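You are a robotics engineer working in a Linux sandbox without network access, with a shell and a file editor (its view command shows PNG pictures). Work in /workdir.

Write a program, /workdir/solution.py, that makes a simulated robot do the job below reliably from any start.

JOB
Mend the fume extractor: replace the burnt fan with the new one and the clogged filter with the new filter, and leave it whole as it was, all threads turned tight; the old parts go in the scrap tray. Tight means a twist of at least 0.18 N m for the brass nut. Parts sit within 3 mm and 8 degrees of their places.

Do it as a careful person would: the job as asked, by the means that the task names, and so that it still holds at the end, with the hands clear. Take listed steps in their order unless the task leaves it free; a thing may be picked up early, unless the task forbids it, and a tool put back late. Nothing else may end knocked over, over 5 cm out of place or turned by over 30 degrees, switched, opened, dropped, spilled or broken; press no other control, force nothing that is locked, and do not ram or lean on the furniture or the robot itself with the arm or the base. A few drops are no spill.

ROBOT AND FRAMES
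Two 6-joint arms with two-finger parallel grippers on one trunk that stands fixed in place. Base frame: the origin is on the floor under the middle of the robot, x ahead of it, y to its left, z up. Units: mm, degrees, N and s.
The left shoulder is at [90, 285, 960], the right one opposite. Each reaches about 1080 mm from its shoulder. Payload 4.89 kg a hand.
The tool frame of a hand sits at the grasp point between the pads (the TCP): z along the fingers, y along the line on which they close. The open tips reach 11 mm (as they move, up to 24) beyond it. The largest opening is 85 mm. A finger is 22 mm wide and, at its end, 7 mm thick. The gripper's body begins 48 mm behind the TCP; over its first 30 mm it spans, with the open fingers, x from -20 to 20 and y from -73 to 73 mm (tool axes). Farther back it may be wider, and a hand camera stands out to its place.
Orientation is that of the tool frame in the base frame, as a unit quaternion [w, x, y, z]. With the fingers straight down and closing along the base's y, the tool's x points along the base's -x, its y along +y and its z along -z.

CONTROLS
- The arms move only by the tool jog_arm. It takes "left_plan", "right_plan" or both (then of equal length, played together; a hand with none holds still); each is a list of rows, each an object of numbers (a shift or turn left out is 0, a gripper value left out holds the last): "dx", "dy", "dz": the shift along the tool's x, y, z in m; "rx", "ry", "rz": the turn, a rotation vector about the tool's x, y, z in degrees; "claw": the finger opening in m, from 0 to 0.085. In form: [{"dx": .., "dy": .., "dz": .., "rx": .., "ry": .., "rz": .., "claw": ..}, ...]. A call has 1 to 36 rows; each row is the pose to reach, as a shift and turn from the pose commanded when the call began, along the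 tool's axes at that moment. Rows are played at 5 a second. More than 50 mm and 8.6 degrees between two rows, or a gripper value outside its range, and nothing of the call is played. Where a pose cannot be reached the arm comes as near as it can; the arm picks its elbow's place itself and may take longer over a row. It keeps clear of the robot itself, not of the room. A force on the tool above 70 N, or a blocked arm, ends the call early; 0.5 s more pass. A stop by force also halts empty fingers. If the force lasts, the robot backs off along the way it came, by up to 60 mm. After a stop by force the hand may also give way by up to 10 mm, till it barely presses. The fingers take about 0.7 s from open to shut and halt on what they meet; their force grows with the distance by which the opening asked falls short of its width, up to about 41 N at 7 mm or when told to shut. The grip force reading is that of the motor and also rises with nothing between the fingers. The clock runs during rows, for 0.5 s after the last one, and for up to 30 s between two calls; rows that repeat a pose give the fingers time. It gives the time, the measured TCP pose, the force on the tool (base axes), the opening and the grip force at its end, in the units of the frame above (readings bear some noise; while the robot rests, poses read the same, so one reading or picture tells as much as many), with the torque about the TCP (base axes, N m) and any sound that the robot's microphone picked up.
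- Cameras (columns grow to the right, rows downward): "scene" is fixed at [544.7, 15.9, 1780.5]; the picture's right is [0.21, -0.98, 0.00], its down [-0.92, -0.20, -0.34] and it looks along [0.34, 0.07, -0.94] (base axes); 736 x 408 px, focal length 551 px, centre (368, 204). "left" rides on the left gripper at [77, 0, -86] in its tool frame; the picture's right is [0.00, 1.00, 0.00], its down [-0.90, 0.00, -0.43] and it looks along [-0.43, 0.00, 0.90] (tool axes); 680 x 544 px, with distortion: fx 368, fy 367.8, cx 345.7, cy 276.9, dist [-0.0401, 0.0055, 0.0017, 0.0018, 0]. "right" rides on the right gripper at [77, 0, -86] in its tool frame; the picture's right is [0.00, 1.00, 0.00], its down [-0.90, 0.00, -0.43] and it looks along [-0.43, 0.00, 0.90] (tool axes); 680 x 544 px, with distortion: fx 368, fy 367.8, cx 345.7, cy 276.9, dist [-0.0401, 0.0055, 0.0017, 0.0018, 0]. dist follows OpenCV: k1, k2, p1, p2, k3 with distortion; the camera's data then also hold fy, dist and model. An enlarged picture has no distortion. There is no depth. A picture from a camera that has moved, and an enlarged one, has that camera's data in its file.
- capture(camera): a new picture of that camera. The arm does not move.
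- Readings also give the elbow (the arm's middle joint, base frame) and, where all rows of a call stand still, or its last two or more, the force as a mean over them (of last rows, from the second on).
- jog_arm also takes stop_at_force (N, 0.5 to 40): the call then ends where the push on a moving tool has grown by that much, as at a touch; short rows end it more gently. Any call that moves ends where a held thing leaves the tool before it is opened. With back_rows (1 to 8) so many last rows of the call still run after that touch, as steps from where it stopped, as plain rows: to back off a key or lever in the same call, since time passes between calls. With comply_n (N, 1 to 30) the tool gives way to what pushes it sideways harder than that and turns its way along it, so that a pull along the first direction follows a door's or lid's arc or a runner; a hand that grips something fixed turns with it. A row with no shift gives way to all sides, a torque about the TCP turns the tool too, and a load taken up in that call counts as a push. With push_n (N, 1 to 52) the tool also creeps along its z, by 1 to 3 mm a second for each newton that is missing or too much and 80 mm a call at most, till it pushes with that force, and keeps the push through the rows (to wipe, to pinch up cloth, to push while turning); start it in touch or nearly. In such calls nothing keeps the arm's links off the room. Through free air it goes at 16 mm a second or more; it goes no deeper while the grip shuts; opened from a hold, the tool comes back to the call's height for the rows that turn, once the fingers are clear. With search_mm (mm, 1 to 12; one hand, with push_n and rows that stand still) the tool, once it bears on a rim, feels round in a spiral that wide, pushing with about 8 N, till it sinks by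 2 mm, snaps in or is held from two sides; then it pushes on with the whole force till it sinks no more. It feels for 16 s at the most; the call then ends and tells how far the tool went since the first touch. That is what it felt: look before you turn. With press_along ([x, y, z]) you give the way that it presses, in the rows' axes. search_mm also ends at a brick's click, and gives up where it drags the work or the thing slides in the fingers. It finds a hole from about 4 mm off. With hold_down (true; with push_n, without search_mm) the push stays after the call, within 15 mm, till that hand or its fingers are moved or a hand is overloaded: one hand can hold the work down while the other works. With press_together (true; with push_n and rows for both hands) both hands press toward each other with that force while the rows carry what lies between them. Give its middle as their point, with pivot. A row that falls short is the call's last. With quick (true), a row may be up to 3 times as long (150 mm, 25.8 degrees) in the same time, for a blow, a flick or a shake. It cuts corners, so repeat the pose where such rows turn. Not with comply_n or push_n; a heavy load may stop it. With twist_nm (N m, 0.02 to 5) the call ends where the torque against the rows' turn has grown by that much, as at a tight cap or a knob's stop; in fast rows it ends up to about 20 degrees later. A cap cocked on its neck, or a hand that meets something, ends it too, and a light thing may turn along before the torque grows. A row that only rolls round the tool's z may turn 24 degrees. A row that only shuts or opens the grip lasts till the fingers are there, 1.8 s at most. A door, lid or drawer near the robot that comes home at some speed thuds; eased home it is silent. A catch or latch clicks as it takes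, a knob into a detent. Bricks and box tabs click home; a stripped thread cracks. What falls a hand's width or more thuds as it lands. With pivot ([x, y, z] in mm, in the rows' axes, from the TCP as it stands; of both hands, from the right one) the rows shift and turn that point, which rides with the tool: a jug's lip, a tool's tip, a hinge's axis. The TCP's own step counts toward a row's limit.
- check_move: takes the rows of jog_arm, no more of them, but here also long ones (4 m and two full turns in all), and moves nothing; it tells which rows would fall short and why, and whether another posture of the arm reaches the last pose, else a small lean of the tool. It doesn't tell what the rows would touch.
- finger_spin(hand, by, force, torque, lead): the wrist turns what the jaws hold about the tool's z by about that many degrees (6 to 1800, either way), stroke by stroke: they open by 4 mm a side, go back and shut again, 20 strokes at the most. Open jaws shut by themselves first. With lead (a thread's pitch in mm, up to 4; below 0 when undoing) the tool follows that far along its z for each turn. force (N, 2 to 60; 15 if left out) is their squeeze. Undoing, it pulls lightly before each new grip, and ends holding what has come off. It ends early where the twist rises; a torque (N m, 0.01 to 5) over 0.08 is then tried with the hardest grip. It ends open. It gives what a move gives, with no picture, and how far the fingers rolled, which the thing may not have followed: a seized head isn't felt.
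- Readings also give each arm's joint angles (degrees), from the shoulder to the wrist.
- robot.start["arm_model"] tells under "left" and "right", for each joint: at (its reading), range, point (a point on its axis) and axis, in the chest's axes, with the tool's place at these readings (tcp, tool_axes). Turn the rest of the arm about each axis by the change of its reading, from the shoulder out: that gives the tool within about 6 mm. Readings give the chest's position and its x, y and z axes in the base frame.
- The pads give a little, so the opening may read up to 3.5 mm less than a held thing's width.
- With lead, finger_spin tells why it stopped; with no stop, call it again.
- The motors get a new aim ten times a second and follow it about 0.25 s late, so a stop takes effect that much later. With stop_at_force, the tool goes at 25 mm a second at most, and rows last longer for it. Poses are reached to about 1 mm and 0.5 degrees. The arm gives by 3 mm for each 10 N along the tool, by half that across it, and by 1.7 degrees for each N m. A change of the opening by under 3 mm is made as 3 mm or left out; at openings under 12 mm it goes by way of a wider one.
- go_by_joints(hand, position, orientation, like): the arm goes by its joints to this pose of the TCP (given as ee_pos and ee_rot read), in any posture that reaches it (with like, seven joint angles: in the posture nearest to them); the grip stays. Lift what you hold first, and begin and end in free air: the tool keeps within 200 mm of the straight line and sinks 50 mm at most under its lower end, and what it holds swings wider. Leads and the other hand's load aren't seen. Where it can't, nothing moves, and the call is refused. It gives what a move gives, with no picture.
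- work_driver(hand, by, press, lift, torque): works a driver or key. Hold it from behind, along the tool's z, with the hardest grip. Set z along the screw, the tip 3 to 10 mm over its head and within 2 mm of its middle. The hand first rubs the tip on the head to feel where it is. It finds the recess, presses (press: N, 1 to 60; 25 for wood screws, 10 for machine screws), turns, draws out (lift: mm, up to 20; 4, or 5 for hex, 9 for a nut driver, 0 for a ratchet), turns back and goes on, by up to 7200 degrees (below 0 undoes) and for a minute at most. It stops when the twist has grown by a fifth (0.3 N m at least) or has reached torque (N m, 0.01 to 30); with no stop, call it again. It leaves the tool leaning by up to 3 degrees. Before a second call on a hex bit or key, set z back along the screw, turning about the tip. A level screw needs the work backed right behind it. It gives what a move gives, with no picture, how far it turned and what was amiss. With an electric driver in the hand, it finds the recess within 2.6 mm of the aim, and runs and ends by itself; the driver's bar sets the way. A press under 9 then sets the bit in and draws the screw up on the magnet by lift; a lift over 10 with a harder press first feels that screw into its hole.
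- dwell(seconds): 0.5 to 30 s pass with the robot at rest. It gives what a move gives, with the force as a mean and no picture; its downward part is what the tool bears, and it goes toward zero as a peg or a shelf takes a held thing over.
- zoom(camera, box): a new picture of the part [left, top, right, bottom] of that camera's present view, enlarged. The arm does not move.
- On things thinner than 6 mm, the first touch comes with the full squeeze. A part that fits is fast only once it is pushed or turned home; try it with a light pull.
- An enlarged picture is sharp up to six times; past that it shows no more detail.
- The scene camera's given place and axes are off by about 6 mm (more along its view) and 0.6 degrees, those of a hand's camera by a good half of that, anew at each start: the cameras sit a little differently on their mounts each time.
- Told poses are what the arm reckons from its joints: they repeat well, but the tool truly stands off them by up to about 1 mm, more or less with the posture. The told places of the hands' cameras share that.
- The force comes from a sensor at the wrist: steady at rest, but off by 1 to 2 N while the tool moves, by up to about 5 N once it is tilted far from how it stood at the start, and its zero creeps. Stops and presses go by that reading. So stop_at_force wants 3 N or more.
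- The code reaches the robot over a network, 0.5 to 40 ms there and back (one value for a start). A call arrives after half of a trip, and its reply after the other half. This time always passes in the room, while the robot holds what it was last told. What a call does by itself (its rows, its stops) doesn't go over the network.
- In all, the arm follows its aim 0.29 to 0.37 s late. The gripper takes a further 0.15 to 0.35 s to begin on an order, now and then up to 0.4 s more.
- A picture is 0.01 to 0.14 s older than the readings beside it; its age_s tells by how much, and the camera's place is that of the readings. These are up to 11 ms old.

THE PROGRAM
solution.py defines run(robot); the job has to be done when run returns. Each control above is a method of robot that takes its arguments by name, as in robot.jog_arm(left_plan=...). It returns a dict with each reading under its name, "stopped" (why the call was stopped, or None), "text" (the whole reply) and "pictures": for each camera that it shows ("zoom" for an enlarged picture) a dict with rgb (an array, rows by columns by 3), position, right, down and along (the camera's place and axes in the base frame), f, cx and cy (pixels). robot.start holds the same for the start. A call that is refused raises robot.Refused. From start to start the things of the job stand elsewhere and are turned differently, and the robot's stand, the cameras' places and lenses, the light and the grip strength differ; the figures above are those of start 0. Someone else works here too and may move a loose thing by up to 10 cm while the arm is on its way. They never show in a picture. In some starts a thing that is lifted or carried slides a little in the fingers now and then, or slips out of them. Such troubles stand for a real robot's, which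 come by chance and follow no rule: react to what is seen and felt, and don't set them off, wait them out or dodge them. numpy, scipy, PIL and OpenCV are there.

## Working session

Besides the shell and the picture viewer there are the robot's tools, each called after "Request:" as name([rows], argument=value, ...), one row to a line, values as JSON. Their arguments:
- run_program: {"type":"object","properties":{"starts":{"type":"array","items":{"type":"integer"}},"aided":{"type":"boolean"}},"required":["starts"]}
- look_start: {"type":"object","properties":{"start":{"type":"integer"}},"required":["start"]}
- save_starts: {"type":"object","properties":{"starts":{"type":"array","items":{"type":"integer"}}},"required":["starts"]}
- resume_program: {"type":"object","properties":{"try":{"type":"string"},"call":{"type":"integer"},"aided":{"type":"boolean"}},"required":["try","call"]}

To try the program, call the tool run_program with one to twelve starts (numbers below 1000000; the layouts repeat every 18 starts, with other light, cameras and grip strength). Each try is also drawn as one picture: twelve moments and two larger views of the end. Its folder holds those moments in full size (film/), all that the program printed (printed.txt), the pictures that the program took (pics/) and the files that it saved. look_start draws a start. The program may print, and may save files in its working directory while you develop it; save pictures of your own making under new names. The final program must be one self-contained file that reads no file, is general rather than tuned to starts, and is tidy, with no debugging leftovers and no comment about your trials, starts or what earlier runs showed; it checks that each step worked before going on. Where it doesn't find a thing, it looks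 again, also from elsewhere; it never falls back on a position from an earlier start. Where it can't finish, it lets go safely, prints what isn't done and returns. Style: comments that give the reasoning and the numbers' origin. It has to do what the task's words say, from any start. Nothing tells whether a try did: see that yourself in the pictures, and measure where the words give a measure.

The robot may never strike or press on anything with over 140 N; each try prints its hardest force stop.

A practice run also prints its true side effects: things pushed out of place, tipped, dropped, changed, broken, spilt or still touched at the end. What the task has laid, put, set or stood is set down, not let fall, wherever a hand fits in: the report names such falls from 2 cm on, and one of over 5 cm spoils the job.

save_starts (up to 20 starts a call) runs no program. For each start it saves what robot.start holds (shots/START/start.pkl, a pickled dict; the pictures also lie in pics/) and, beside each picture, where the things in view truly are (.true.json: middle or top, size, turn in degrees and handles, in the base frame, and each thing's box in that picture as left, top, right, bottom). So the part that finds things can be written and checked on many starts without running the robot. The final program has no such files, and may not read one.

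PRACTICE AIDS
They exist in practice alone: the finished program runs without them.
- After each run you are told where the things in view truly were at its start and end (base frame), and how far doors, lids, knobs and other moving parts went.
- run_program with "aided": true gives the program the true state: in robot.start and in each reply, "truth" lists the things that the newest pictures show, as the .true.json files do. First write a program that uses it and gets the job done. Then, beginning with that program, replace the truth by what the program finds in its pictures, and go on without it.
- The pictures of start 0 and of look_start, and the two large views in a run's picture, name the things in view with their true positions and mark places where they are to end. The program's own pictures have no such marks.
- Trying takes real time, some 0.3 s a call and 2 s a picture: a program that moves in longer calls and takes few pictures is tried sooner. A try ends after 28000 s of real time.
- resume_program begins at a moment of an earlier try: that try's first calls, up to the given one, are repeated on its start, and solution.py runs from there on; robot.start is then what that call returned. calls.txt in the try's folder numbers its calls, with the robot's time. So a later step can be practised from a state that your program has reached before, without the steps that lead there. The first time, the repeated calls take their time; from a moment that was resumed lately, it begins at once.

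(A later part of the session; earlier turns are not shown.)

```bash
cd /workdir; for i in 9 12 4; do python3 -c "
import json
for t in json.load(open('shots/$i/pics/000_scene.true.json'))['things']: print(t)
" | grep -E "new|scrap"; done
python3 -c "
import json
S={}
for i in range(18):
    T=json.load(open(f'shots/{i}/pics/000_scene.true.json'))['things']
    o=[t for t in T if t['name']=='intake grille'][0]['centre']
    for c in ('scene','left','right'):
      for t in json.load(open(f'shots/{i}/pics/000_{c}.true.json'))['things']:
        c=t.get('centre',t.get('top'))
        S.setdefault(t['name'],set()).add((c[0]-o[0],c[1]-o[1],c[2],tuple(t.get('size',[])),t.get('yaw')))
for k,v in S.items(): print(k,sorted(v,key=str)[:20])
"
cat > solution.py <<'EOF'
import numpy as np
from scipy.spatial.transform import Rotation as Rot
def quat2R(q): return Rot.from_quat([q[1],q[2],q[3],q[0]]).as_matrix()
def Rdown(yaw,tilt=0):
    return Rot.from_euler('z',yaw,degrees=True).as_matrix()@np.diag([-1.,1,-1])@Rot.from_euler('y',tilt,degrees=True).as_matrix()
def run(robot):
    st={'r':robot.start}
    def move(h,p,R,claw=None):
        r=st['r']; p0=np.array(r[h+'_ee_pos']); R0=quat2R(r[h+'_ee_rot'])
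        d=R0.T@(np.array(p)-p0); rv=Rot.from_matrix(R0.T@R).as_rotvec(degrees=True)
        n=int(max(np.linalg.norm(d)/30,np.linalg.norm(rv)/7))+1
        rows=[dict(zip(['dx','dy','dz','rx','ry','rz'],map(float,[*(d*k/n/1000),*(rv*k/n)]))) for k in range(1,n+1)]
        if claw is not None:
            for w in rows: w['claw']=claw/1000
        st['r']=robot.jog_arm(**{h+'_plan':rows+[rows[-1]]})
        print(st['r']['text']); print(list(st['r'].get('pictures',{})))
    T={t['name']:t for t in robot.start['truth']} if isinstance(robot.start['truth'],list) else robot.start['truth']
    print(T)
    r=robot.zoom(camera='scene',box=[450,100,720,310])
    print(r['text'])
    r=robot.zoom(camera='scene',box=[490,110,610,200])
    r=robot.zoom(camera='scene',box=[590,110,720,220])
    r=robot.zoom(camera='scene',box=[460,170,590,280])
    r=robot.zoom(camera='scene',box=[560,200,690,300])
    r=robot.zoom(camera='scene',box=[335,200,455,305])
    move('right',[500,-400,1100],Rdown(0))
    move('left',[800,-50,960],Rdown(0))
    r=robot.capture(camera='left')
    print(r['text'])
    move('left',[860,-50,960],Rdown(0,25))
    r=robot.capture(camera='left')
    r=robot.zoom(camera='left',box=[240,100,450,400])
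    print({k:v for k,v in r['pictures']['zoom'].items() if k!='rgb'},r['pictures']['zoom']['rgb'].shape)
    move('left',[827,155,880],Rdown(0))
    r=robot.capture(camera='left')
    move('left',[706,200,850],Rdown(0))
    r=robot.capture(camera='left')
EOF
```

```text
{'name': 'new fan', 'centre': [922.0, 198.0, 769.0], 'size': [50.0, 50.0, 20.0], 'yaw': -30.0, 'tilt': 17, 'foot_top_z': [750.0, 789.0], 'box': [248, 242, 284, 266]}
{'name': 'new filter', 'centre': [841.0, 425.0, 770.0], 'size': [112.0, 56.0, 16.0], 'yaw': -114.0, 'tilt': 0, 'foot_top_z': [762.0, 778.0], 'box': [109, 302, 207, 352]}
{'name': 'scrap', 'top': [837.0, -170.0, 766.0], 'size': [204.0, 104.0], 'yaw': -90.0}
{'name': 'scrap tray', 'centre': [837.0, -170.0, 774.0], 'size': [210.0, 110.0, 24.0], 'yaw': -90.0, 'tilt': 0, 'foot_top_z': [762.0, 786.0], 'box': [389, 185, 494, 233]}
{'name': 'new fan', 'centre': [866.0, -6.0, 771.0], 'size': [50.0, 50.0, 20.0], 'yaw': -128.0, 'tilt': 19, 'foot_top_z': [750.0, 792.0], 'box': [275, 271, 311, 295]}
{'name': 'new filter', 'centre': [788.0, 181.0, 770.0], 'size': [112.0, 56.0, 16.0], 'yaw': 101.0, 'tilt': 0, 'foot_top_z': [762.0, 778.0], 'box': [160, 316, 256, 374]}
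{'name': 'scrap', 'top': [787.0, -370.0, 766.0], 'size': [204.0, 104.0], 'yaw': -90.0}
{'name': 'new fan', 'centre': [922.0, 178.0, 772.0], 'size': [50.0, 50.0, 20.0], 'yaw': -29.0, 'tilt': 0, 'foot_top_z': [762.0, 782.0], 'box': [224, 291, 269, 322]}
{'name': 'new filter', 'centre': [762.0, 195.0, 770.0], 'size': [112.0, 56.0, 16.0], 'yaw': 179.0, 'tilt': 0, 'foot_top_z': [762.0, 778.0], 'box': [282, 317, 381, 369]}
{'name': 'scrap', 'top': [887.0, -220.0, 766.0], 'size': [204.0, 104.0], 'yaw': -90.0}
new fan [(-101.0, 80.0, 772.0, (50.0, 50.0, 20.0), 22.0), (-109.0, 82.0, 772.0, (50.0, 50.0, 20.0), -133.0), (-111.0, 250.0, 772.0, (50.0, 50.0, 20.0), -132.0), (-115.0, 136.0, 772.0, (50.0, 50.0, 20.0), -43.0), (-116.0, 7.0, 772.0, (50.0, 50.0, 20.0), 2.0), (-121.0, 257.0, 772.0, (50.0, 50.0, 20.0), 164.0), (-129.0, 88.0, 772.0, (50.0, 50.0, 20.0), 36.0), (-135.0, 104.0, 772.0, (50.0, 50.0, 20.0), -23.0), (-41.0, 210.0, 772.0, (50.0, 50.0, 20.0), -17.0), (-48.0, 309.0, 772.0, (50.0, 50.0, 20.0), 173.0), (-65.0, 126.0, 772.0, (50.0, 50.0, 20.0), 106.0), (-8.0, 163.0, 772.0, (50.0, 50.0, 20.0), -162.0), (-90.0, 296.0, 772.0, (50.0, 50.0, 20.0), -139.0), (0.0, 190.0, 772.0, (50.0, 50.0, 20.0), 61.0), (105.0, 98.0, 769.0, (50.0, 50.0, 20.0), -30.0), (14.0, 132.0, 772.0, (50.0, 50.0, 20.0), -44.0), (55.0, 128.0, 772.0, (50.0, 50.0, 20.0), -29.0), (99.0, 94.0, 771.0, (50.0, 50.0, 20.0), -128.0)]
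fan duct [(0.0, 0.0, 825.0, (112.0, 56.0, 14.0), -90.0)]
new filter [(-104.0, 246.0, 770.0, (112.0, 56.0, 16.0), 124.0), (-105.0, 145.0, 770.0, (112.0, 56.0, 16.0), 179.0), (-115.0, 38.0, 770.0, (112.0, 56.0, 16.0), -103.0), (-22.0, 319.0, 770.0, (112.0, 56.0, 16.0), 90.0), (-33.0, 170.0, 770.0, (112.0, 56.0, 16.0), -112.0), (-41.0, 264.0, 770.0, (112.0, 56.0, 16.0), -88.0), (-84.0, 300.0, 770.0, (112.0, 56.0, 16.0), 122.0), (-88.0, 183.0, 770.0, (112.0, 56.0, 16.0), -97.0), (0.0, 311.0, 770.0, (112.0, 56.0, 16.0), 90.0), (1.0, 256.0, 770.0, (112.0, 56.0, 16.0), 76.0), (10.0, 205.0, 770.0, (112.0, 56.0, 16.0), 122.0), (21.0, 281.0, 770.0, (112.0, 56.0, 16.0), 101.0), (23.0, 324.0, 770.0, (112.0, 56.0, 16.0), 57.0), (24.0, 325.0, 770.0, (112.0, 56.0, 16.0), -114.0), (26.0, 146.0, 770.0, (112.0, 56.0, 16.0), -3.0), (32.0, 181.0, 770.0, (112.0, 56.0, 16.0), -99.0), (50.0, 207.0, 770.0, (112.0, 56.0, 16.0), -79.0), (9.0, 180.0, 770.0, (112.0, 56.0, 16.0), -29.0)]
intake grille [(0.0, 0.0, 853.0, (112.0, 56.0, 10.0), -90.0)]
brass nut [(0.0, -45.0, 866.0, (26.0, 26.0, 15.0), -90.0), (0.0, 45.0, 866.0, (26.0, 26.0, 15.0), -90.0)]
burnt fan [(0.0, 0.0, 808.0, (50.0, 50.0, 20.0), -90.0)]
clogged filter [(0.0, 0.0, 840.0, (112.0, 56.0, 16.0), -90.0)]
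scrap [(20.0, -270.0, 766.0, (204.0, 104.0), -90.0)]
blue press top [(-36.0, -493.0, 850.0, (), None)]
gel bottle cap [(-36.0, -493.0, 836.0, (23.0, 23.0, 20.0), 154.0)]
rechargeable battery [(120.0, 179.0, 778.0, (14.0, 14.0, 50.0), 95.0), (120.0, 215.0, 778.0, (14.0, 14.0, 50.0), 58.0), (120.0, 251.0, 778.0, (14.0, 14.0, 50.0), 21.0), (156.0, 215.0, 778.0, (14.0, 14.0, 50.0), -53.0), (156.0, 251.0, 778.0, (14.0, 14.0, 50.0), -90.0)]
circuit board [(138.0, 395.0, 757.0, (100.0, 70.0, 15.0), -90.0)]
hand gel bottle [(-36.0, -493.0, 794.0, (38.0, 25.0, 89.0), 154.0)]
scrap tray [(20.0, -270.0, 774.0, (210.0, 110.0, 24.0), -90.0)]
extractor case [(0.0, 0.0, 816.0, (160.0, 96.0, 109.0), -90.0)]
project board [(-35.0, 0.0, 756.0, (820.0, 260.0, 12.0), -90.0)]
battery rack [(138.0, 215.0, 761.0, (108.0, 70.0, 22.0), -90.0)]
```

Request:
run_program(starts=[1], aided=true)

```text
start 1: the program ran to its end; ended at 12 s after 16 calls; force stops 0; side effects: none; picture: runs/002_start1/film.png
truly, at the start (base frame, mm): new fan middle [706.0, 200.0, 772.0], turned -132.0 degrees; fan duct middle [817.0, -50.0, 825.0], turned -90.0 degrees; new filter middle [827.0, 155.0, 770.0], turned 122.0 degrees; intake grille middle [817.0, -50.0, 853.0], turned -90.0 degrees; brass nut middle [817.0, -5.0, 866.0], turned -90.0 degrees; brass nut middle [817.0, -95.0, 866.0], turned -90.0 degrees; burnt fan middle [817.0, -50.0, 808.0], turned -90.0 degrees; clogged filter middle [817.0, -50.0, 840.0], turned -90.0 degrees; scrap top [837.0, -320.0, 766.0], turned -90.0 degrees
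truly, at the end (base frame, mm): new fan middle [706.0, 200.0, 772.0], turned -132.0 degrees; fan duct middle [817.0, -50.0, 825.0], turned -90.0 degrees; new filter middle [827.0, 155.0, 770.0], turned 122.0 degrees; intake grille middle [817.0, -50.0, 853.0], turned -90.0 degrees; brass nut middle [817.0, -5.0, 866.0], turned -90.0 degrees; brass nut middle [817.0, -95.0, 866.0], turned -90.0 degrees; burnt fan middle [817.0, -50.0, 808.0], turned -90.0 degrees; clogged filter middle [817.0, -50.0, 840.0], turned -90.0 degrees; scrap top [837.0, -320.0, 766.0], turned -90.0 degrees; rechargeable battery middle [937.0, 201.0, 778.0], turned 21.0 degrees; rechargeable battery middle [937.0, 165.0, 778.0], turned 58.0 degrees; rechargeable battery middle [937.0, 129.0, 778.0], turned 95.0 degrees; battery rack middle [955.0, 165.0, 761.0], turned -90.0 degrees; rechargeable battery middle [973.0, 201.0, 778.0], turned -90.0 degrees; project board middle [782.0, -50.0, 756.0], turned -90.0 degrees; extractor case middle [817.0, -50.0, 816.0], turned -90.0 degrees
truly, parts that move: blue press top turns from 0 (shut) to 20 (open) degrees: 0 at the start, 0 to 0 on the way, 0 at the end
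left_grasp_force: 0.2
left_joint angles: [23.3, 68.2, 0.0, 9.0, 75.5, 89.2, 23.3]
left_elbow: [420.0, 257.9, 1118.2]
left hand out of reach, approached as far as the arm can: row 1 (row 1: the arm is stretched; short by 11.0 mm and 4.0 degrees)
right_ee_pos: [500.0, -399.8, 1100.0]
right_ee_rot: [0.001, 0.001, 1.0, 0.0]
right_contact_force: [0.1, 0.3, -0.2]
right_moment: [-0.05, -0.01, 0.01]
right_gripper_width: 85.3
right_grasp_force: 0.0
right_joint angles: [-15.1, -9.6, 0.0, 105.0, 95.5, 90.0, -15.0]
right_elbow: [-7.0, -395.2, 1379.1]
left joints allow a turn about the tool's z of: [190.0, -150.0]
chest position: [-0.0, 0.1, 959.9]
chest axes: [[1.0, 0.0, 0.0], [0.0, 1.0, 0.0], [0.0, 0.0, 1.0]]
[]
{'position': array([ 730.9,  -49. , 1049.1]), 'right': array([-0.0012,  1.    , -0.0014]), 'down': array([0.9162, 0.0017, 0.4005]), 'along': array([ 4.005e-01, -8.000e-04, -9.162e-01]), 'f': 660.3, 'cx': 341.7, 'cy': 322.7, 'age_s': 0.033} (545, 680, 3)
t: 9.8
left_ee_pos: [826.4, 154.7, 880.1]
left_ee_rot: [-0.002, 0.0, 1.0, 0.0]
left_contact_force: [-0.6, 0.2, -0.2]
left_moment: [-0.06, -0.09, 0.01]
left_gripper_width: 85.3
left_grasp_force: 0.2
left_joint angles: [9.6, 49.9, 0.0, 56.7, 106.3, 89.9, 9.6]
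left_elbow: [379.0, 358.9, 1234.0]
right_ee_pos: [500.0, -399.8, 1100.0]
right_ee_rot: [0.001, 0.001, 1.0, 0.0]
right_contact_force: [0.0, -0.2, 0.0]
right_moment: [0.04, -0.01, 0.01]
right_gripper_width: 85.3
right_grasp_force: 0.0
right_joint angles: [-15.1, -9.6, 0.0, 105.0, 95.5, 90.0, -15.0]
right_elbow: [-7.0, -395.2, 1379.1]
left joints allow a turn about the tool's z of: [180.0, -160.0]
chest position: [-0.0, 0.1, 959.9]
chest axes: [[1.0, 0.0001, 0.0], [-0.0001, 1.0, 0.0001], [0.0, -0.0001, 1.0]]
[]
t: 11.7
left_ee_pos: [705.9, 200.0, 850.2]
left_ee_rot: [0.001, 0.0, 1.0, -0.001]
left_contact_force: [0.3, 0.7, 0.3]
left_moment: [-0.09, 0.04, 0.01]
left_gripper_width: 85.3
left_grasp_force: 0.0
left_joint angles: [7.4, 34.8, 0.0, 88.9, 123.7, 89.9, 7.4]
left_elbow: [298.9, 382.2, 1309.2]
right_ee_pos: [500.0, -399.8, 1099.9]
right_ee_rot: [0.0, 0.001, 1.0, 0.0]
right_contact_force: [0.1, 0.1, -0.2]
right_moment: [-0.01, -0.01, 0.0]
right_gripper_width: 85.3
right_grasp_force: 0.1
right_joint angles: [-15.1, -9.6, 0.0, 105.0, 95.5, 90.0, -15.0]
right_elbow: [-7.0, -395.2, 1379.1]
left joints allow a turn about the tool's z of: [180.0, -160.0]
chest position: [-0.0, 0.1, 959.9]
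chest axes: [[1.0, 0.0001, 0.0], [-0.0001, 1.0, 0.0], [0.0, 0.0, 1.0]]
[]
```

```bash
cd /workdir; ls -R runs/002_start1; cat runs/002_start1/calls.txt; head -80 runs/002_start1/printed.txt | cut -c1-400
cat > sheet.py <<'EOF'
import sys, numpy as np
from PIL import Image, ImageDraw
out=sys.argv[1]; cols=int(sys.argv[2]); fs=sys.argv[3:]
ims=[Image.open(f).convert('RGB') for f in fs]
w=max(i.width for i in ims); h=max(i.height for i in ims)
rows=(len(ims)+cols-1)//cols
S=Image.new('RGB',(w*cols,h*rows))
for k,(i,f) in enumerate(zip(ims,fs)):
    ImageDraw.Draw(i).text((3,3),'/'.join(f.split('/')[-3:]),fill=(255,255,0))
    S.paste(i,(k%cols*w,k//cols*h))
if S.width>2000: S=S.resize((2000,int(S.height*2000/S.width)),Image.LANCZOS)
S.save(out)
EOF
python3 sheet.py view/a.png 2 $(ls runs/002_start1/pics/*zoom*.png | head -6);  python3 sheet.py view/b.png 2 $(ls runs/002_start1/pics/*.png | tail -5)
```

```text
runs/002_start1:
calls.txt
film
film.png
pics
printed.txt
solution.py

runs/002_start1/film:
00_0s.png
01_0s.png
02_6s.png
03_6s.png
04_6s.png
05_6s.png
06_12s.png
07_12s.png
08_12s.png
09_12s.png
10_12s.png
11_12s.png

runs/002_start1/pics:
000_left.json
000_left.png
000_right.json
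000_right.png
000_scene.json
000_scene.png
001_zoom.json
001_zoom.png
002_zoom.json
002_zoom.png
003_zoom.json
003_zoom.png
004_zoom.json
004_zoom.png
005_zoom.json
005_zoom.png
006_zoom.json
006_zoom.png
010_left.json
010_left.png
012_left.json
012_left.png
013_zoom.json
013_zoom.png
015_left.json
015_left.png
018_left.json
018_left.png
1 0.0 s zoom
2 0.1 s zoom
3 0.1 s zoom
4 0.2 s zoom
5 0.2 s zoom
6 0.2 s zoom
7 2.1 s jog_arm
8 6.0 s jog_arm
9 6.1 s capture
10 7.2 s jog_arm
11 7.2 s capture
12 7.3 s zoom
13 9.8 s jog_arm
14 9.8 s capture
15 11.7 s jog_arm
16 11.8 s capture
{'new fan': {'name': 'new fan', 'centre': [706.0, 200.0, 772.0], 'size': [50.0, 50.0, 20.0], 'yaw': -132.0, 'tilt': 0, 'foot_top_z': [762.0, 782.0]}, 'fan duct': {'name': 'fan duct', 'centre': [817.0, -50.0, 825.0], 'size': [112.0, 56.0, 14.0], 'yaw': -90.0, 'tilt': 0, 'foot_top_z': [818.0, 832.0]}, 'new filter': {'name': 'new filter', 'centre': [827.0, 155.0, 770.0], 'size': [112.0, 56.0, 16.0], 
1.94 times; it has an f, cx and cy of its own
t: 2.1
left_ee_pos: [573.6, 295.7, 1111.4]
left_ee_rot: [-0.001, 0.0, 1.0, -0.001]
left_contact_force: [-0.1, 0.1, -0.1]
left_moment: [-0.01, -0.02, 0.01]
left_gripper_width: 85.3
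left_grasp_force: 0.0
left_joint angles: [-1.1, 2.8, 0.0, 91.7, 94.4, 89.9, -1.1]
left_elbow: [81.0, 413.1, 1384.2]
right_ee_pos: [499.9, -400.0, 1100.0]
right_ee_rot: [0.001, 0.001, 1.0, 0.0]
right_contact_force: [-0.2, 0.5, 0.1]
right_moment: [-0.08, -0.02, 0.02]
right_gripper_width: 85.3
right_grasp_force: 0.0
right_joint angles: [-15.1, -9.6, 0.0, 105.0, 95.5, 90.0, -15.1]
right_elbow: [-7.0, -395.2, 1379.1]
right joints allow a turn about the tool's z of: [190.0, -160.0]
chest position: [-0.0, 0.1, 959.9]
chest axes: [[1.0, 0.0, 0.0], [0.0, 1.0, 0.0], [0.0, 0.0, 1.0]]
[]
t: 6.0
left_ee_pos: [800.0, -49.3, 959.2]
left_ee_rot: [-0.002, 0.0, 1.0, 0.0]
left_contact_force: [-1.5, 1.4, -0.6]
left_moment: [-0.21, -0.2, 0.02]
left_gripper_width: 85.3
left_grasp_force: 0.1
left_joint angles: [23.6, 62.6, 0.0, 20.7, 83.1, 90.0, 23.6]
left_elbow: [403.0, 263.2, 1156.0]
right_ee_pos: [499.9, -399.8, 1100.0]
right_ee_rot: [0.001, 0.001, 1.0, 0.0]
right_contact_force: [-0.1, 0.4, -0.1]
right_moment: [-0.04, -0.03, 0.01]
right_gripper_width: 85.3
right_grasp_force: 0.1
right_joint angles: [-15.1, -9.6, 0.0, 105.0, 95.5, 90.0, -15.0]
right_elbow: [-7.0, -395.2, 1379.1]
left joints allow a turn about the tool's z of: [190.0, -150.0]
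chest position: [-0.0, 0.1, 959.9]
chest axes: [[1.0, -0.0001, 0.0001], [0.0001, 1.0, 0.0], [-0.0001, 0.0, 1.0]]
[]
taken
t: 7.2
left_ee_pos: [804.8, -49.5, 959.7]
left_ee_rot: [-0.016, 0.0, 1.0, 0.0]
left_contact_force: [-1.1, 0.1, -0.1]
left_moment: [-0.02, -0.15, 0.01]
left_gripper_width: 85.3
left_grasp_force: 0.2
left_joint angles: [23.3, 68.2, 0.0, 9.0, 75.5, 89.2, 23.3]
left_elbow: [420.0, 257.9, 1118.2]
left hand out of reach, approached as far as the arm can: row 1 (row 1: the arm is stretched; short by 11.0 mm and 4.0 degrees)
right_ee_pos: [500.0, -399.8, 1100.0]
right_ee_rot: [0.001, 0.001, 1.0, 0.0]
right_contact_force: [0.1, 0.3, -0.2]
right_moment: [-0.05, -0.01, 0.01]
right_gripper_width: 85.3
right_grasp_force: 0.0
right_joint angles: [-15.1, -9.6, 0.0, 105.0, 95.5, 90.0, -15.0]
right_elbow: [-7.0, -395.2, 1379.1]
left joints allow a turn about the tool's z of: [190.0, -150.0]
chest position: [-0.0, 0.1, 959.9]
chest axes: [[1.0, 0.0, 0.0], [0.0, 1.0, 0.0], [0.0, 0.0, 1.0]]
[]
{'position': array([ 730.9,  -49. , 1049.1]), 'right': array([-0.0012,  1.    , -0.0014]), 'down': array([0.9162, 0.0017, 0.4005]), 'along': array([ 4.005e-01, -8.000e-04, -9.162e-01]), 'f': 660.3, 'cx': 341.7, 'cy': 322.7, 'age_s': 0.033} (545, 680, 3)
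t: 9.8
left_ee_pos: [826.4, 154.7, 880.1]
left_ee_rot: [-0.002, 0.0, 1.0, 0.0]
left_contact_force: [-0.6, 0.2, -0.2]
left_moment: [-0.06, -0.09, 0.01]
left_gripper_width: 85.3
left_grasp_force: 0.2
left_joint angles: [9.6, 49.9, 0.0, 56.7, 106.3, 89.9, 9.6]
left_elbow: [379.0, 358.9, 1234.0]
right_ee_pos: [500.0, -399.8, 1100.0]
right_ee_rot: [0.001, 0.001, 1.0, 0.0]
right_contact_force: [0.0, -0.2, 0.0]
```

View /workdir/view/a.png

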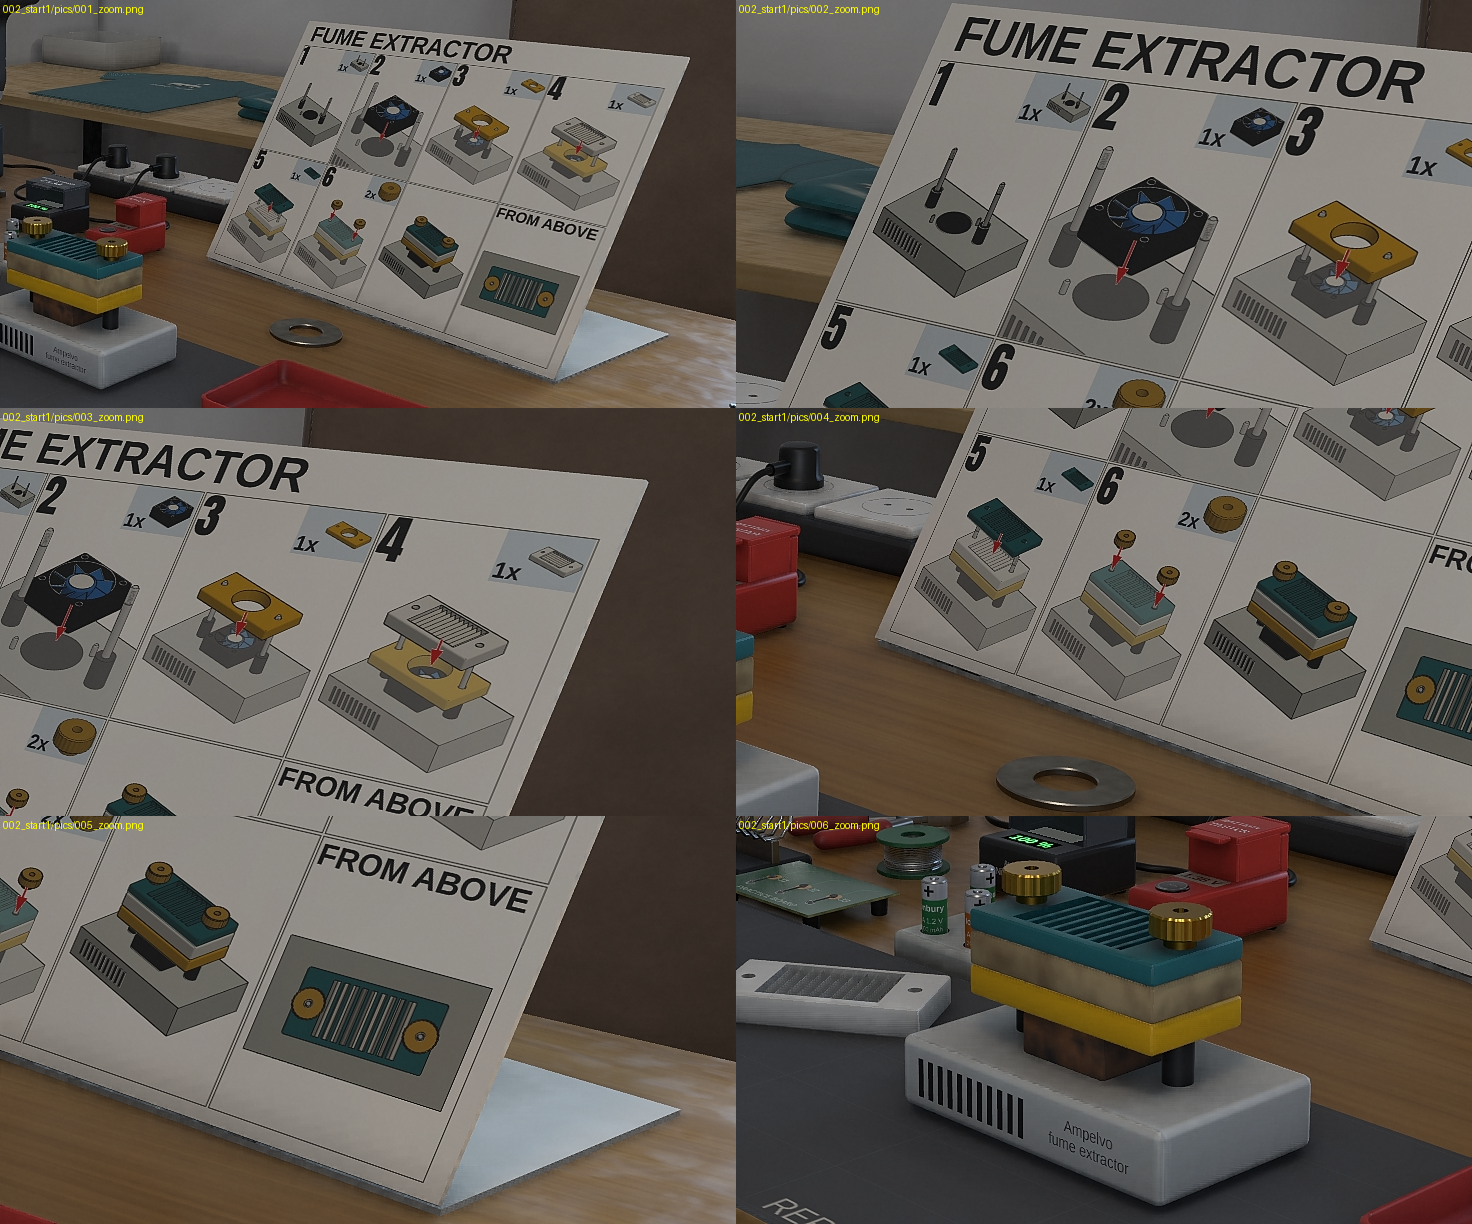

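View /workdir/view/b.png

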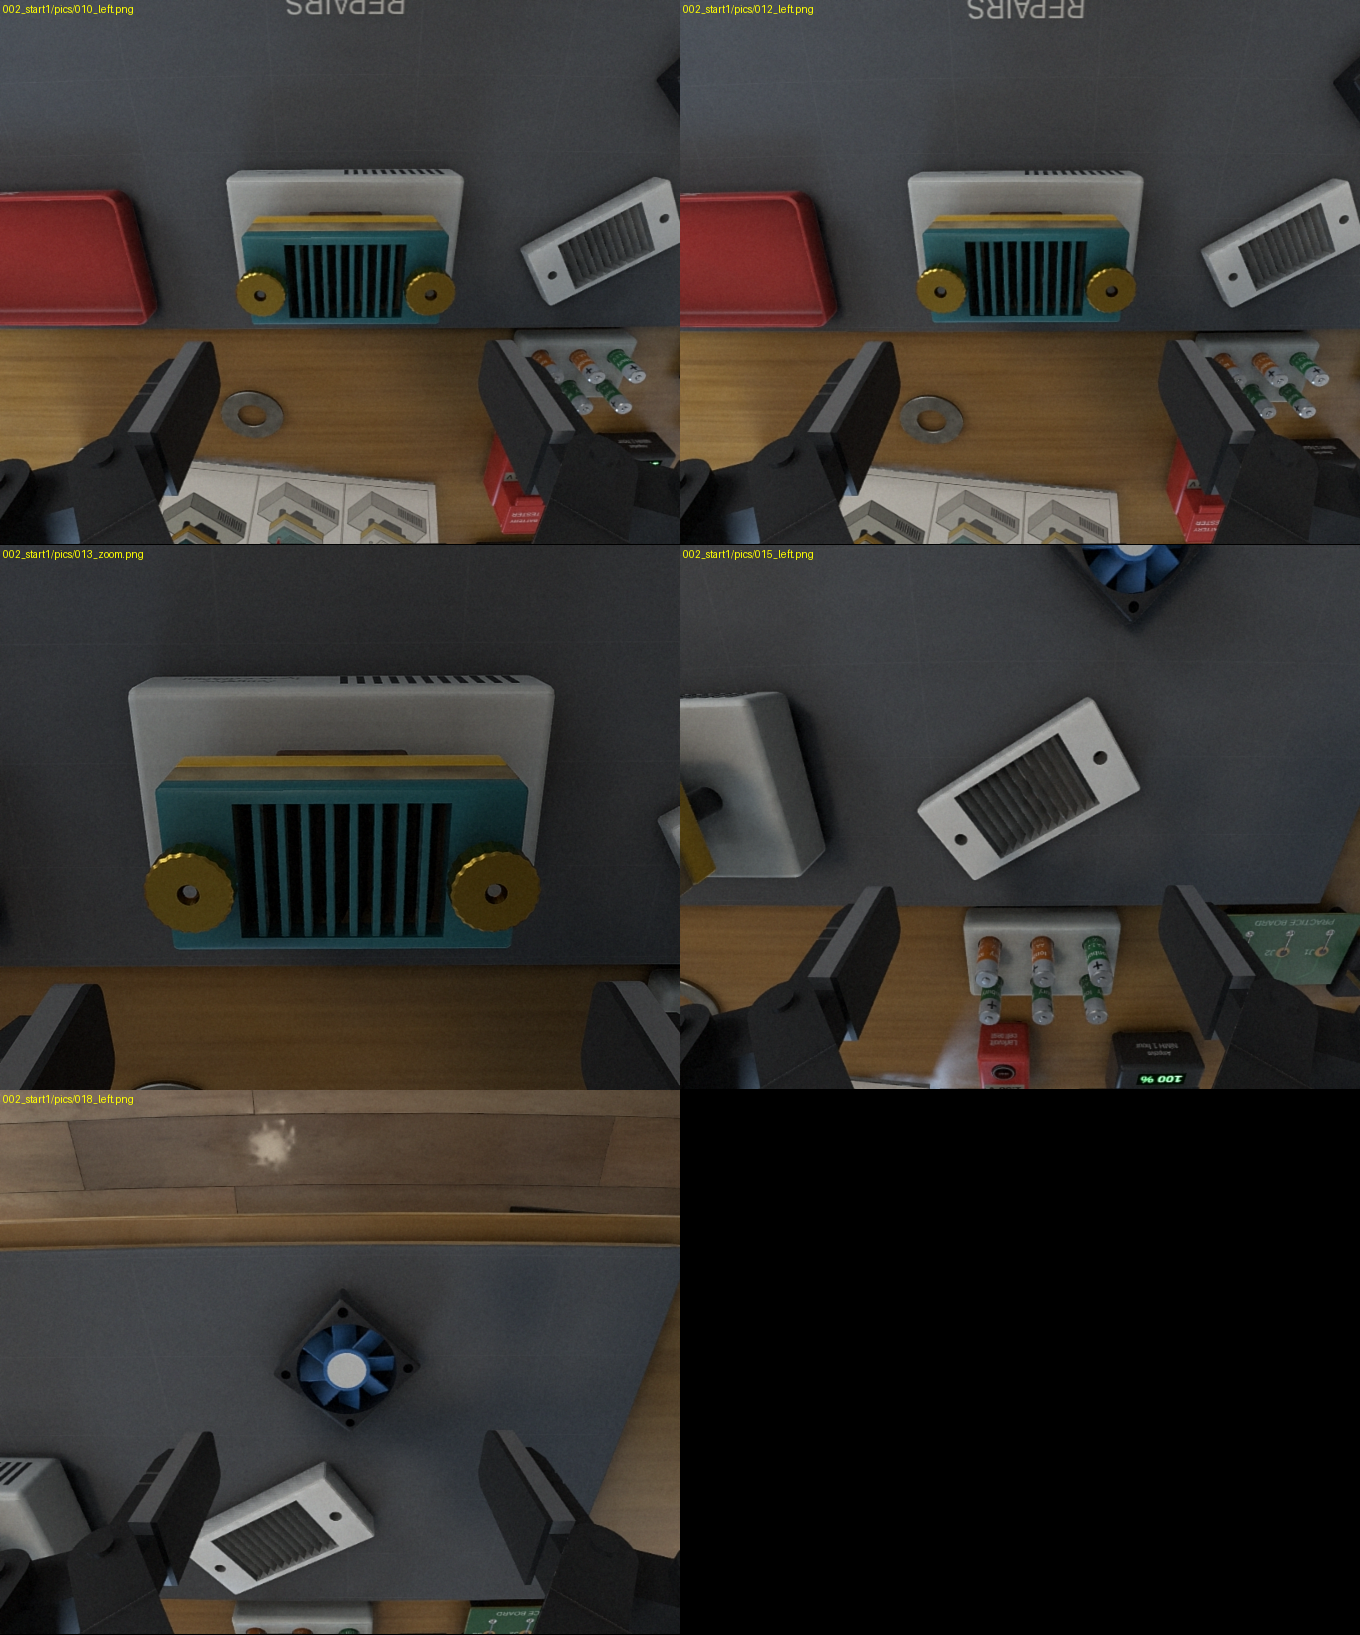

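```bash
cd /workdir; cat > base.py <<'EOF'
import numpy as np, pickle
from scipy.spatial.transform import Rotation as Rot
def quat2R(q): return Rot.from_quat([q[1],q[2],q[3],q[0]]).as_matrix()
def Rdown(yaw,tilt=0):
    return Rot.from_euler('z',yaw,degrees=True).as_matrix()@np.diag([-1.,1,-1])@Rot.from_euler('y',tilt,degrees=True).as_matrix()
def tip(w): return 11+np.sqrt(57.5**2-(37-(85-w)/2)**2)-44
KEYS=['dx','dy','dz','rx','ry','rz']
class Bot:
    def __init__(s,robot): s.robot=robot; s.r=robot.start; s.n=0; s.log=[]
    def pose(s,h): return np.array(s.r[h+'_ee_pos']),quat2R(s.r[h+'_ee_rot'])
    def show(s,h,tag=''):
        r=s.r; p,R=s.pose(h)
        extra=[l for l in r['text'].split('\n') if not l.startswith(('t:','left_','right_','chest')) and 'joints allow' not in l]
        yaw=np.degrees(np.arctan2(-R[0,1],R[1,1]))
        print(tag,h[0],'t',r['t'],p,'yaw %.1f z-ax'%yaw,np.round(np.degrees(R[:2,2]),1),'F',r[h+'_contact_force'],'M',r[h+'_moment'],'w',r[h+'_gripper_width'],r[h+'_grasp_force'],'el',r[h+'_joint angles'][3],r['stopped'],extra)
    def rows(s,h,p,R,claw=None,step=30):
        p0,R0=s.pose(h)
        d=R0.T@(np.array(p)-p0); rv=Rot.from_matrix(R0.T@R).as_rotvec(degrees=True)
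        n=int(max(np.linalg.norm(d)/step,np.linalg.norm(rv)/7))+1
        rows=[dict(zip(KEYS,map(float,[*(d*k/n/1000),*(rv*k/n)]))) for k in range(1,n+1)]
        if claw is not None:
            for w in rows: w['claw']=claw/1000
        return rows
    def move(s,h,p,R=None,claw=None,step=30,**kw):
        if R is None: R=s.pose(h)[1]
        rows=s.rows(h,p,R,claw,step)
        s.r=s.robot.jog_arm(**{h+'_plan':rows+[rows[-1]]},**kw); s.show(h,'move %s'%np.round(p,1))
    def grip(s,h,w):
        s.r=s.robot.jog_arm(**{h+'_plan':[{'claw':w/1000}]*2}); s.show(h,'grip')
    def spin(s,h,**kw):
        s.r=s.robot.finger_spin(hand=h,**kw); s.show(h,'spin %s'%kw)
    def snap(s,h,tag,box=None):
        r=s.robot.capture(camera=h) if box is None else s.robot.zoom(camera=h,box=box)
        pic=list(r['pictures'].values())[0]
        pickle.dump(dict(pic=pic,pose=s.pose(h) if h!='scene' else None,truth=r.get('truth'),hand=h),open('snap_%02d_%s.pkl'%(s.n,tag),'wb')); s.n+=1
        return r
    def truth(s,names=('fan','filter','grille','nut')):
        r=s.robot.capture(camera='scene')
        for t in r['truth']:
            if any(n in t['name'] for n in names): print('   ',t['name'],t['centre'],t['yaw'],t['tilt'])
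EOF
cat base.py - > solution.py <<'EOF'
def run(robot):
    b=Bot(robot)
    for z in (880,890,900,910):
        for h in ('left','right'):
            rows=b.rows(h,[867,5,z],Rdown(0),step=1000)
            print(z,h,robot.check_move(**{h+'_plan':rows})['text'])
    h='right'
    b.move(h,[817,-95,930],Rdown(0),claw=40)
    b.snap(h,'nut'); b.snap(h,'nutz',[245,220,445,380])
    b.move(h,[817,-95,885.5],Rdown(0),step=10,stop_at_force=8)
    b.grip(h,0)
    b.snap(h,'nutgrip'); b.snap('scene','nutgrip',[335,200,455,305])
    b.spin(h,by=-360,force=30,lead=-1.0)
    b.truth(('nut',))
    b.snap('scene','nutgrip',[335,200,455,305])
    b.spin(h,by=-360,force=30,lead=-1.0)
    b.truth(('nut',))
    b.snap('scene','nutgrip',[335,200,455,305])
EOF
```

```text
(no output)
```

Request:
run_program(starts=[1], aided=true)

```text
start 1: the program ran to its end; ended at 87 s after 21 calls; force stops 0; side effects: none; picture: runs/003_start1/film.png
truly, at the start (base frame, mm): new fan middle [706.0, 200.0, 772.0], turned -132.0 degrees; fan duct middle [817.0, -50.0, 825.0], turned -90.0 degrees; new filter middle [827.0, 155.0, 770.0], turned 122.0 degrees; intake grille middle [817.0, -50.0, 853.0], turned -90.0 degrees; brass nut middle [817.0, -5.0, 866.0], turned -90.0 degrees; brass nut middle [817.0, -95.0, 866.0], turned -90.0 degrees; burnt fan middle [817.0, -50.0, 808.0], turned -90.0 degrees; clogged filter middle [817.0, -50.0, 840.0], turned -90.0 degrees; scrap top [837.0, -320.0, 766.0], turned -90.0 degrees
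truly, at the end (base frame, mm): new fan middle [706.0, 200.0, 772.0], turned -132.0 degrees; fan duct middle [817.0, -50.0, 825.0], turned -90.0 degrees; new filter middle [827.0, 155.0, 770.0], turned 122.0 degrees; intake grille middle [817.0, -50.0, 853.0], turned -90.0 degrees; brass nut middle [817.0, -5.0, 866.0], turned -90.0 degrees; brass nut middle [817.0, -95.0, 868.0], turned -90.0 degrees; burnt fan middle [817.0, -50.0, 808.0], turned -90.0 degrees; clogged filter middle [817.0, -50.0, 840.0], turned -90.0 degrees; scrap top [837.0, -320.0, 766.0], turned -90.0 degrees; extractor case middle [817.0, -50.0, 816.0], turned -90.0 degrees; project board middle [782.0, -50.0, 756.0], turned -90.0 degrees; scrap tray middle [837.0, -320.0, 774.0], turned -90.0 degrees; large steel washer middle [1028.0, -152.0, 752.0], turned -90.0 degrees; rechargeable battery middle [937.0, 129.0, 778.0], turned 95.0 degrees; rechargeable battery middle [973.0, 129.0, 778.0], turned -16.0 degrees; rechargeable battery middle [937.0, 165.0, 778.0], turned 58.0 degrees
880 left every row is in reach
880 right every row is in reach
890 left every row is in reach
890 right every row is in reach
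900 left every row is in reach
900 right right hand would fall short: row 1 (row 1: joint 3 at its end (1 is at the shoulder); short by 5.0 mm and 0.0 degrees; no clear posture reaches the last pose from here; it does with the tool turned by [11.0, -11.0, 0.0] degrees about the base axes)
910 left every row is in reach
910 right right hand would fall short: row 1 (row 1: joint 3 at its end (1 is at the shoulder); short by 8.0 mm and 0.0 degrees; no clear posture reaches the last pose from here; it does with the tool turned by [21.0, -21.0, 0.0] degrees about the base axes)
move [817 -95 930] r t 3.8 [816.  -94.2 929.7] yaw -0.1 z-ax [0. 0.] F [-0.1, 0.2, 0.2] M [0.0, -0.04, 0.02] w 40.1 0.0 el 49.2 None []
move [817.  -95.  885.5] r t 6.5 [817.6 -95.7 885.4] yaw -0.1 z-ax [ 0.1 -0. ] F [-0.3, 0.0, 0.1] M [0.0, -0.06, 0.02] w 40.1 0.1 el 52.7 None []
grip r t 8.2 [817.7 -95.5 885.6] yaw -0.1 z-ax [ 0.1 -0. ] F [0.0, 0.6, 0.7] M [0.06, -0.04, 0.01] w 25.8 42.8 el 52.7 None []
spin {'by': -360, 'force': 30, 'lead': -1.0} r t 46.9 [817.4 -95.7 886.8] yaw -0.0 z-ax [-0.2  0.1] F [0.1, 0.1, -0.2] M [-0.02, -0.02, 0.02] w 38.8 0.0 el 52.4 None ['fingers rolled: -360.0', 'strokes: 4']
    brass nut [817.0, -5.0, 866.0] -90.0 0
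    brass nut [817.0, -95.0, 867.0] -90.0 0
spin {'by': -360, 'force': 30, 'lead': -1.0} r t 86.5 [818.1 -95.8 888.2] yaw -0.1 z-ax [-0.2  0.2] F [0.4, 0.4, 0.0] M [-0.06, 0.06, 0.01] w 38.8 0.0 el 52.1 None ['fingers rolled: -360.0', 'strokes: 4']
    brass nut [817.0, -5.0, 866.0] -90.0 0
    brass nut [817.0, -95.0, 868.0] -90.0 0
```

```bash
cd /workdir; d=$(ls -d runs/* | tail -1); cat $d/printed.txt; ls $d $d/pics | grep -v json | tr '\n' ' '
```

```text
880 left every row is in reach
880 right every row is in reach
890 left every row is in reach
890 right every row is in reach
900 left every row is in reach
900 right right hand would fall short: row 1 (row 1: joint 3 at its end (1 is at the shoulder); short by 5.0 mm and 0.0 degrees; no clear posture reaches the last pose from here; it does with the tool turned by [11.0, -11.0, 0.0] degrees about the base axes)
910 left every row is in reach
910 right right hand would fall short: row 1 (row 1: joint 3 at its end (1 is at the shoulder); short by 8.0 mm and 0.0 degrees; no clear posture reaches the last pose from here; it does with the tool turned by [21.0, -21.0, 0.0] degrees about the base axes)
move [817 -95 930] r t 3.8 [816.  -94.2 929.7] yaw -0.1 z-ax [0. 0.] F [-0.1, 0.2, 0.2] M [0.0, -0.04, 0.02] w 40.1 0.0 el 49.2 None []
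move [817.  -95.  885.5] r t 6.5 [817.6 -95.7 885.4] yaw -0.1 z-ax [ 0.1 -0. ] F [-0.3, 0.0, 0.1] M [0.0, -0.06, 0.02] w 40.1 0.1 el 52.7 None []
grip r t 8.2 [817.7 -95.5 885.6] yaw -0.1 z-ax [ 0.1 -0. ] F [0.0, 0.6, 0.7] M [0.06, -0.04, 0.01] w 25.8 42.8 el 52.7 None []
spin {'by': -360, 'force': 30, 'lead': -1.0} r t 46.9 [817.4 -95.7 886.8] yaw -0.0 z-ax [-0.2  0.1] F [0.1, 0.1, -0.2] M [-0.02, -0.02, 0.02] w 38.8 0.0 el 52.4 None ['fingers rolled: -360.0', 'strokes: 4']
    brass nut [817.0, -5.0, 866.0] -90.0 0
    brass nut [817.0, -95.0, 867.0] -90.0 0
spin {'by': -360, 'force': 30, 'lead': -1.0} r t 86.5 [818.1 -95.8 888.2] yaw -0.1 z-ax [-0.2  0.2] F [0.4, 0.4, 0.0] M [-0.06, 0.06, 0.01] w 38.8 0.0 el 52.1 None ['fingers rolled: -360.0', 'strokes: 4']
    brass nut [817.0, -5.0, 866.0] -90.0 0
    brass nut [817.0, -95.0, 868.0] -90.0 0
runs/003_start1: calls.txt film film.png pics printed.txt snap_00_nut.pkl snap_01_nutz.pkl snap_02_nutgrip.pkl snap_03_nutgrip.pkl snap_04_nutgrip.pkl snap_05_nutgrip.pkl solution.py  runs/003_start1/pics: 000_left.png 000_right.png 000_scene.png 010_right.png 011_zoom.png 015_right.png 016_zoom.png 019_scene.png 020_zoom.png 023_scene.png 024_zoom.png 
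```

```bash
cd /workdir; d=runs/003_start1/pics; python3 sheet.py view/a.png 2 $d/011_zoom.png $d/015_right.png $d/016_zoom.png $d/024_zoom.png
cat base.py - > solution.py <<'EOF'
def run(robot):
    b=Bot(robot)
    h='right'
    b.spin(h,by=-1800,force=30,lead=-1.0)
    b.truth(('nut',))
    b.snap('scene','nutgrip',[335,200,455,305])
    if b.r[h+'_gripper_width']>30:
        b.spin(h,by=-1800,force=30,lead=-1.0)
        b.truth(('nut',))
        b.snap('scene','nutgrip',[335,200,455,305])
    if b.r[h+'_gripper_width']>30:
        b.spin(h,by=-1800,force=30,lead=-1.0)
        b.truth(('nut',))
        b.snap('scene','nutgrip',[335,200,455,305])
    b.snap(h,'nutheld')
EOF
```

```text
(no output)
```

View /workdir/view/a.png

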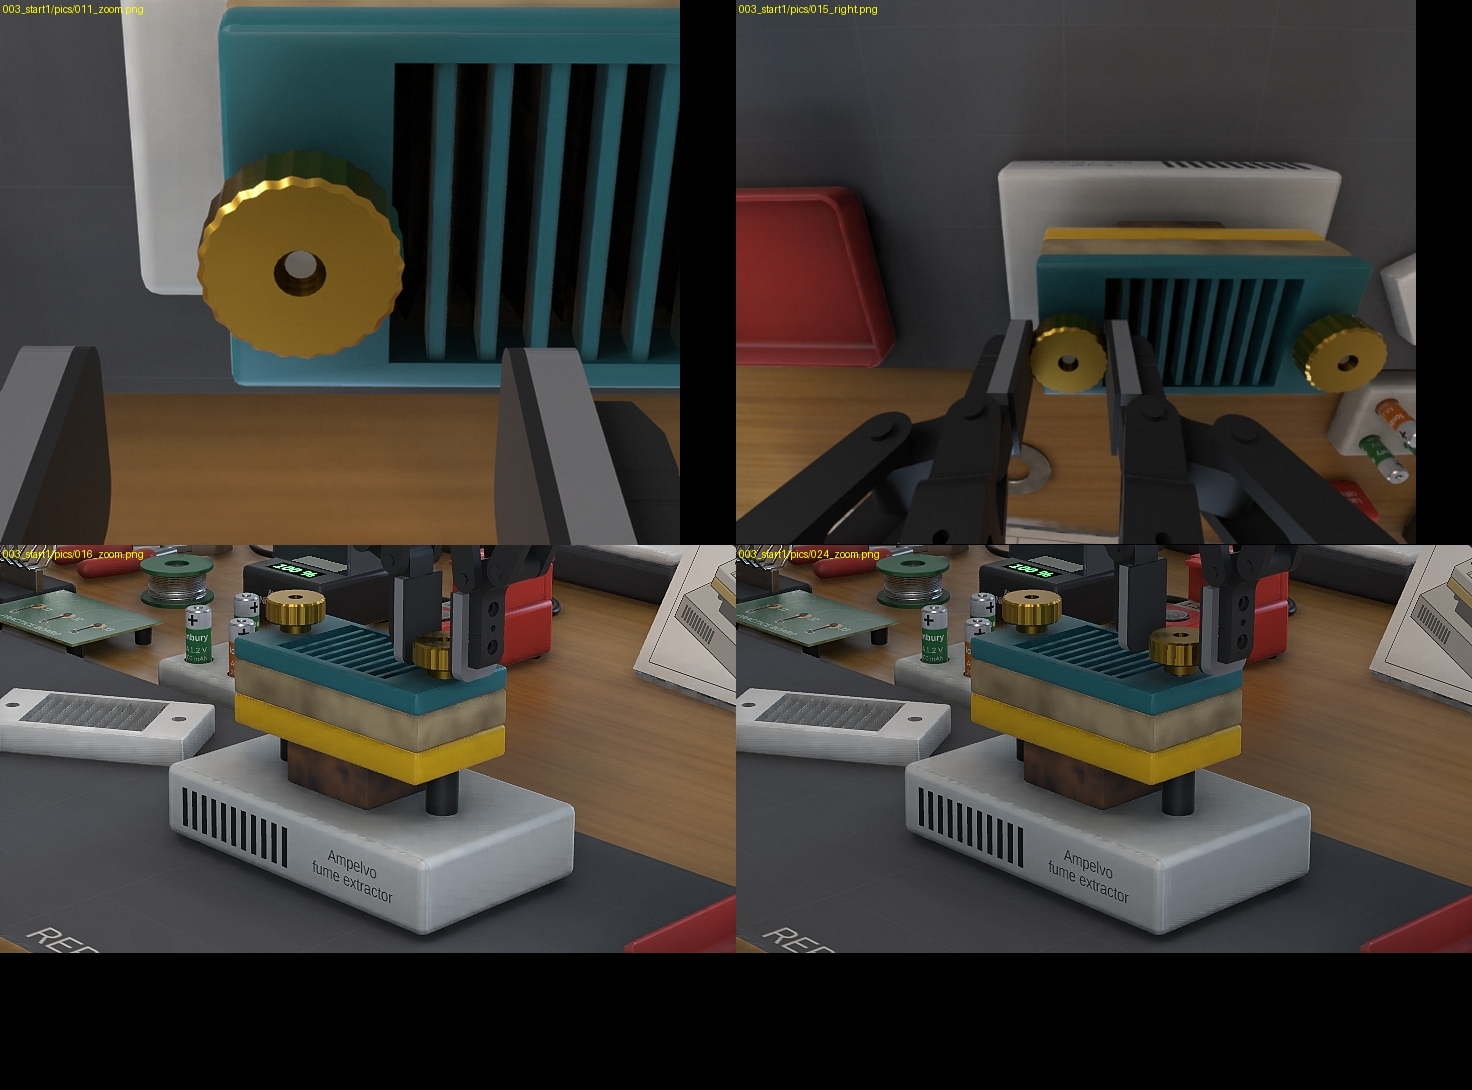

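Request:
resume_program(try="003_start1", call=21, aided=true)

```text
start 1: the program ran to its end; ended at 221 s after 7 calls; force stops 0; side effects: fx nut2 is still touched; picture: runs/004_start1/film.png
truly, at the start (base frame, mm): new fan middle [706.0, 200.0, 772.0], turned -132.0 degrees; fan duct middle [817.0, -50.0, 825.0], turned -90.0 degrees; new filter middle [827.0, 155.0, 770.0], turned 122.0 degrees; intake grille middle [817.0, -50.0, 853.0], turned -90.0 degrees; brass nut middle [817.0, -5.0, 866.0], turned -90.0 degrees; brass nut middle [817.0, -95.0, 866.0], turned -90.0 degrees; burnt fan middle [817.0, -50.0, 808.0], turned -90.0 degrees; clogged filter middle [817.0, -50.0, 840.0], turned -90.0 degrees; scrap top [837.0, -320.0, 766.0], turned -90.0 degrees
truly, at the end (base frame, mm): new fan middle [706.0, 200.0, 772.0], turned -132.0 degrees; fan duct middle [817.0, -50.0, 825.0], turned -90.0 degrees; new filter middle [827.0, 155.0, 770.0], turned 122.0 degrees; intake grille middle [817.0, -50.0, 853.0], turned -90.0 degrees; brass nut middle [817.0, -5.0, 866.0], turned -90.0 degrees; brass nut middle [817.0, -95.0, 877.0], turned 79.0 degrees; burnt fan middle [817.0, -50.0, 808.0], turned -90.0 degrees; clogged filter middle [817.0, -50.0, 840.0], turned -90.0 degrees; scrap top [837.0, -320.0, 766.0], turned -90.0 degrees; extractor case middle [817.0, -50.0, 816.0], turned -90.0 degrees; project board middle [782.0, -50.0, 756.0], turned -90.0 degrees; scrap tray middle [837.0, -320.0, 774.0], turned -90.0 degrees; large steel washer middle [1028.0, -152.0, 752.0], turned -90.0 degrees; rechargeable battery middle [937.0, 129.0, 778.0], turned 95.0 degrees; rechargeable battery middle [973.0, 129.0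, 778.0], turned -16.0 degrees; rechargeable battery middle [937.0, 165.0, 778.0], turned 58.0 degrees
spin {'by': -1800, 'force': 30, 'lead': -1.0} r t 157.2 [817.3 -95.4 890.6] yaw 159.7 z-ax [-0.7 -0.6] F [0.1, -0.5, 0.2] M [0.08, 0.01, -0.01] w 38.8 0.3 el 51.1 None ['fingers rolled: -880.0', 'strokes: 6']
    brass nut [817.0, -5.0, 866.0] -90.0 0
    brass nut [817.0, -95.0, 870.0] 69.0 0
spin {'by': -1800, 'force': 30, 'lead': -1.0} r t 220.8 [817.6 -95.9 897.3] yaw 169.7 z-ax [-0.4 -0.3] F [-0.1, 0.1, -0.4] M [-0.02, -0.01, 0.01] w 25.8 42.4 el 51.1 it has come off its thread and is still held ['fingers rolled: -730.0', 'strokes: 5', 'stopped: it has come off its thread and is still held']
    brass nut [817.0, -5.0, 866.0] -90.0 0
    brass nut [817.0, -95.0, 877.0] 79.0 2
```

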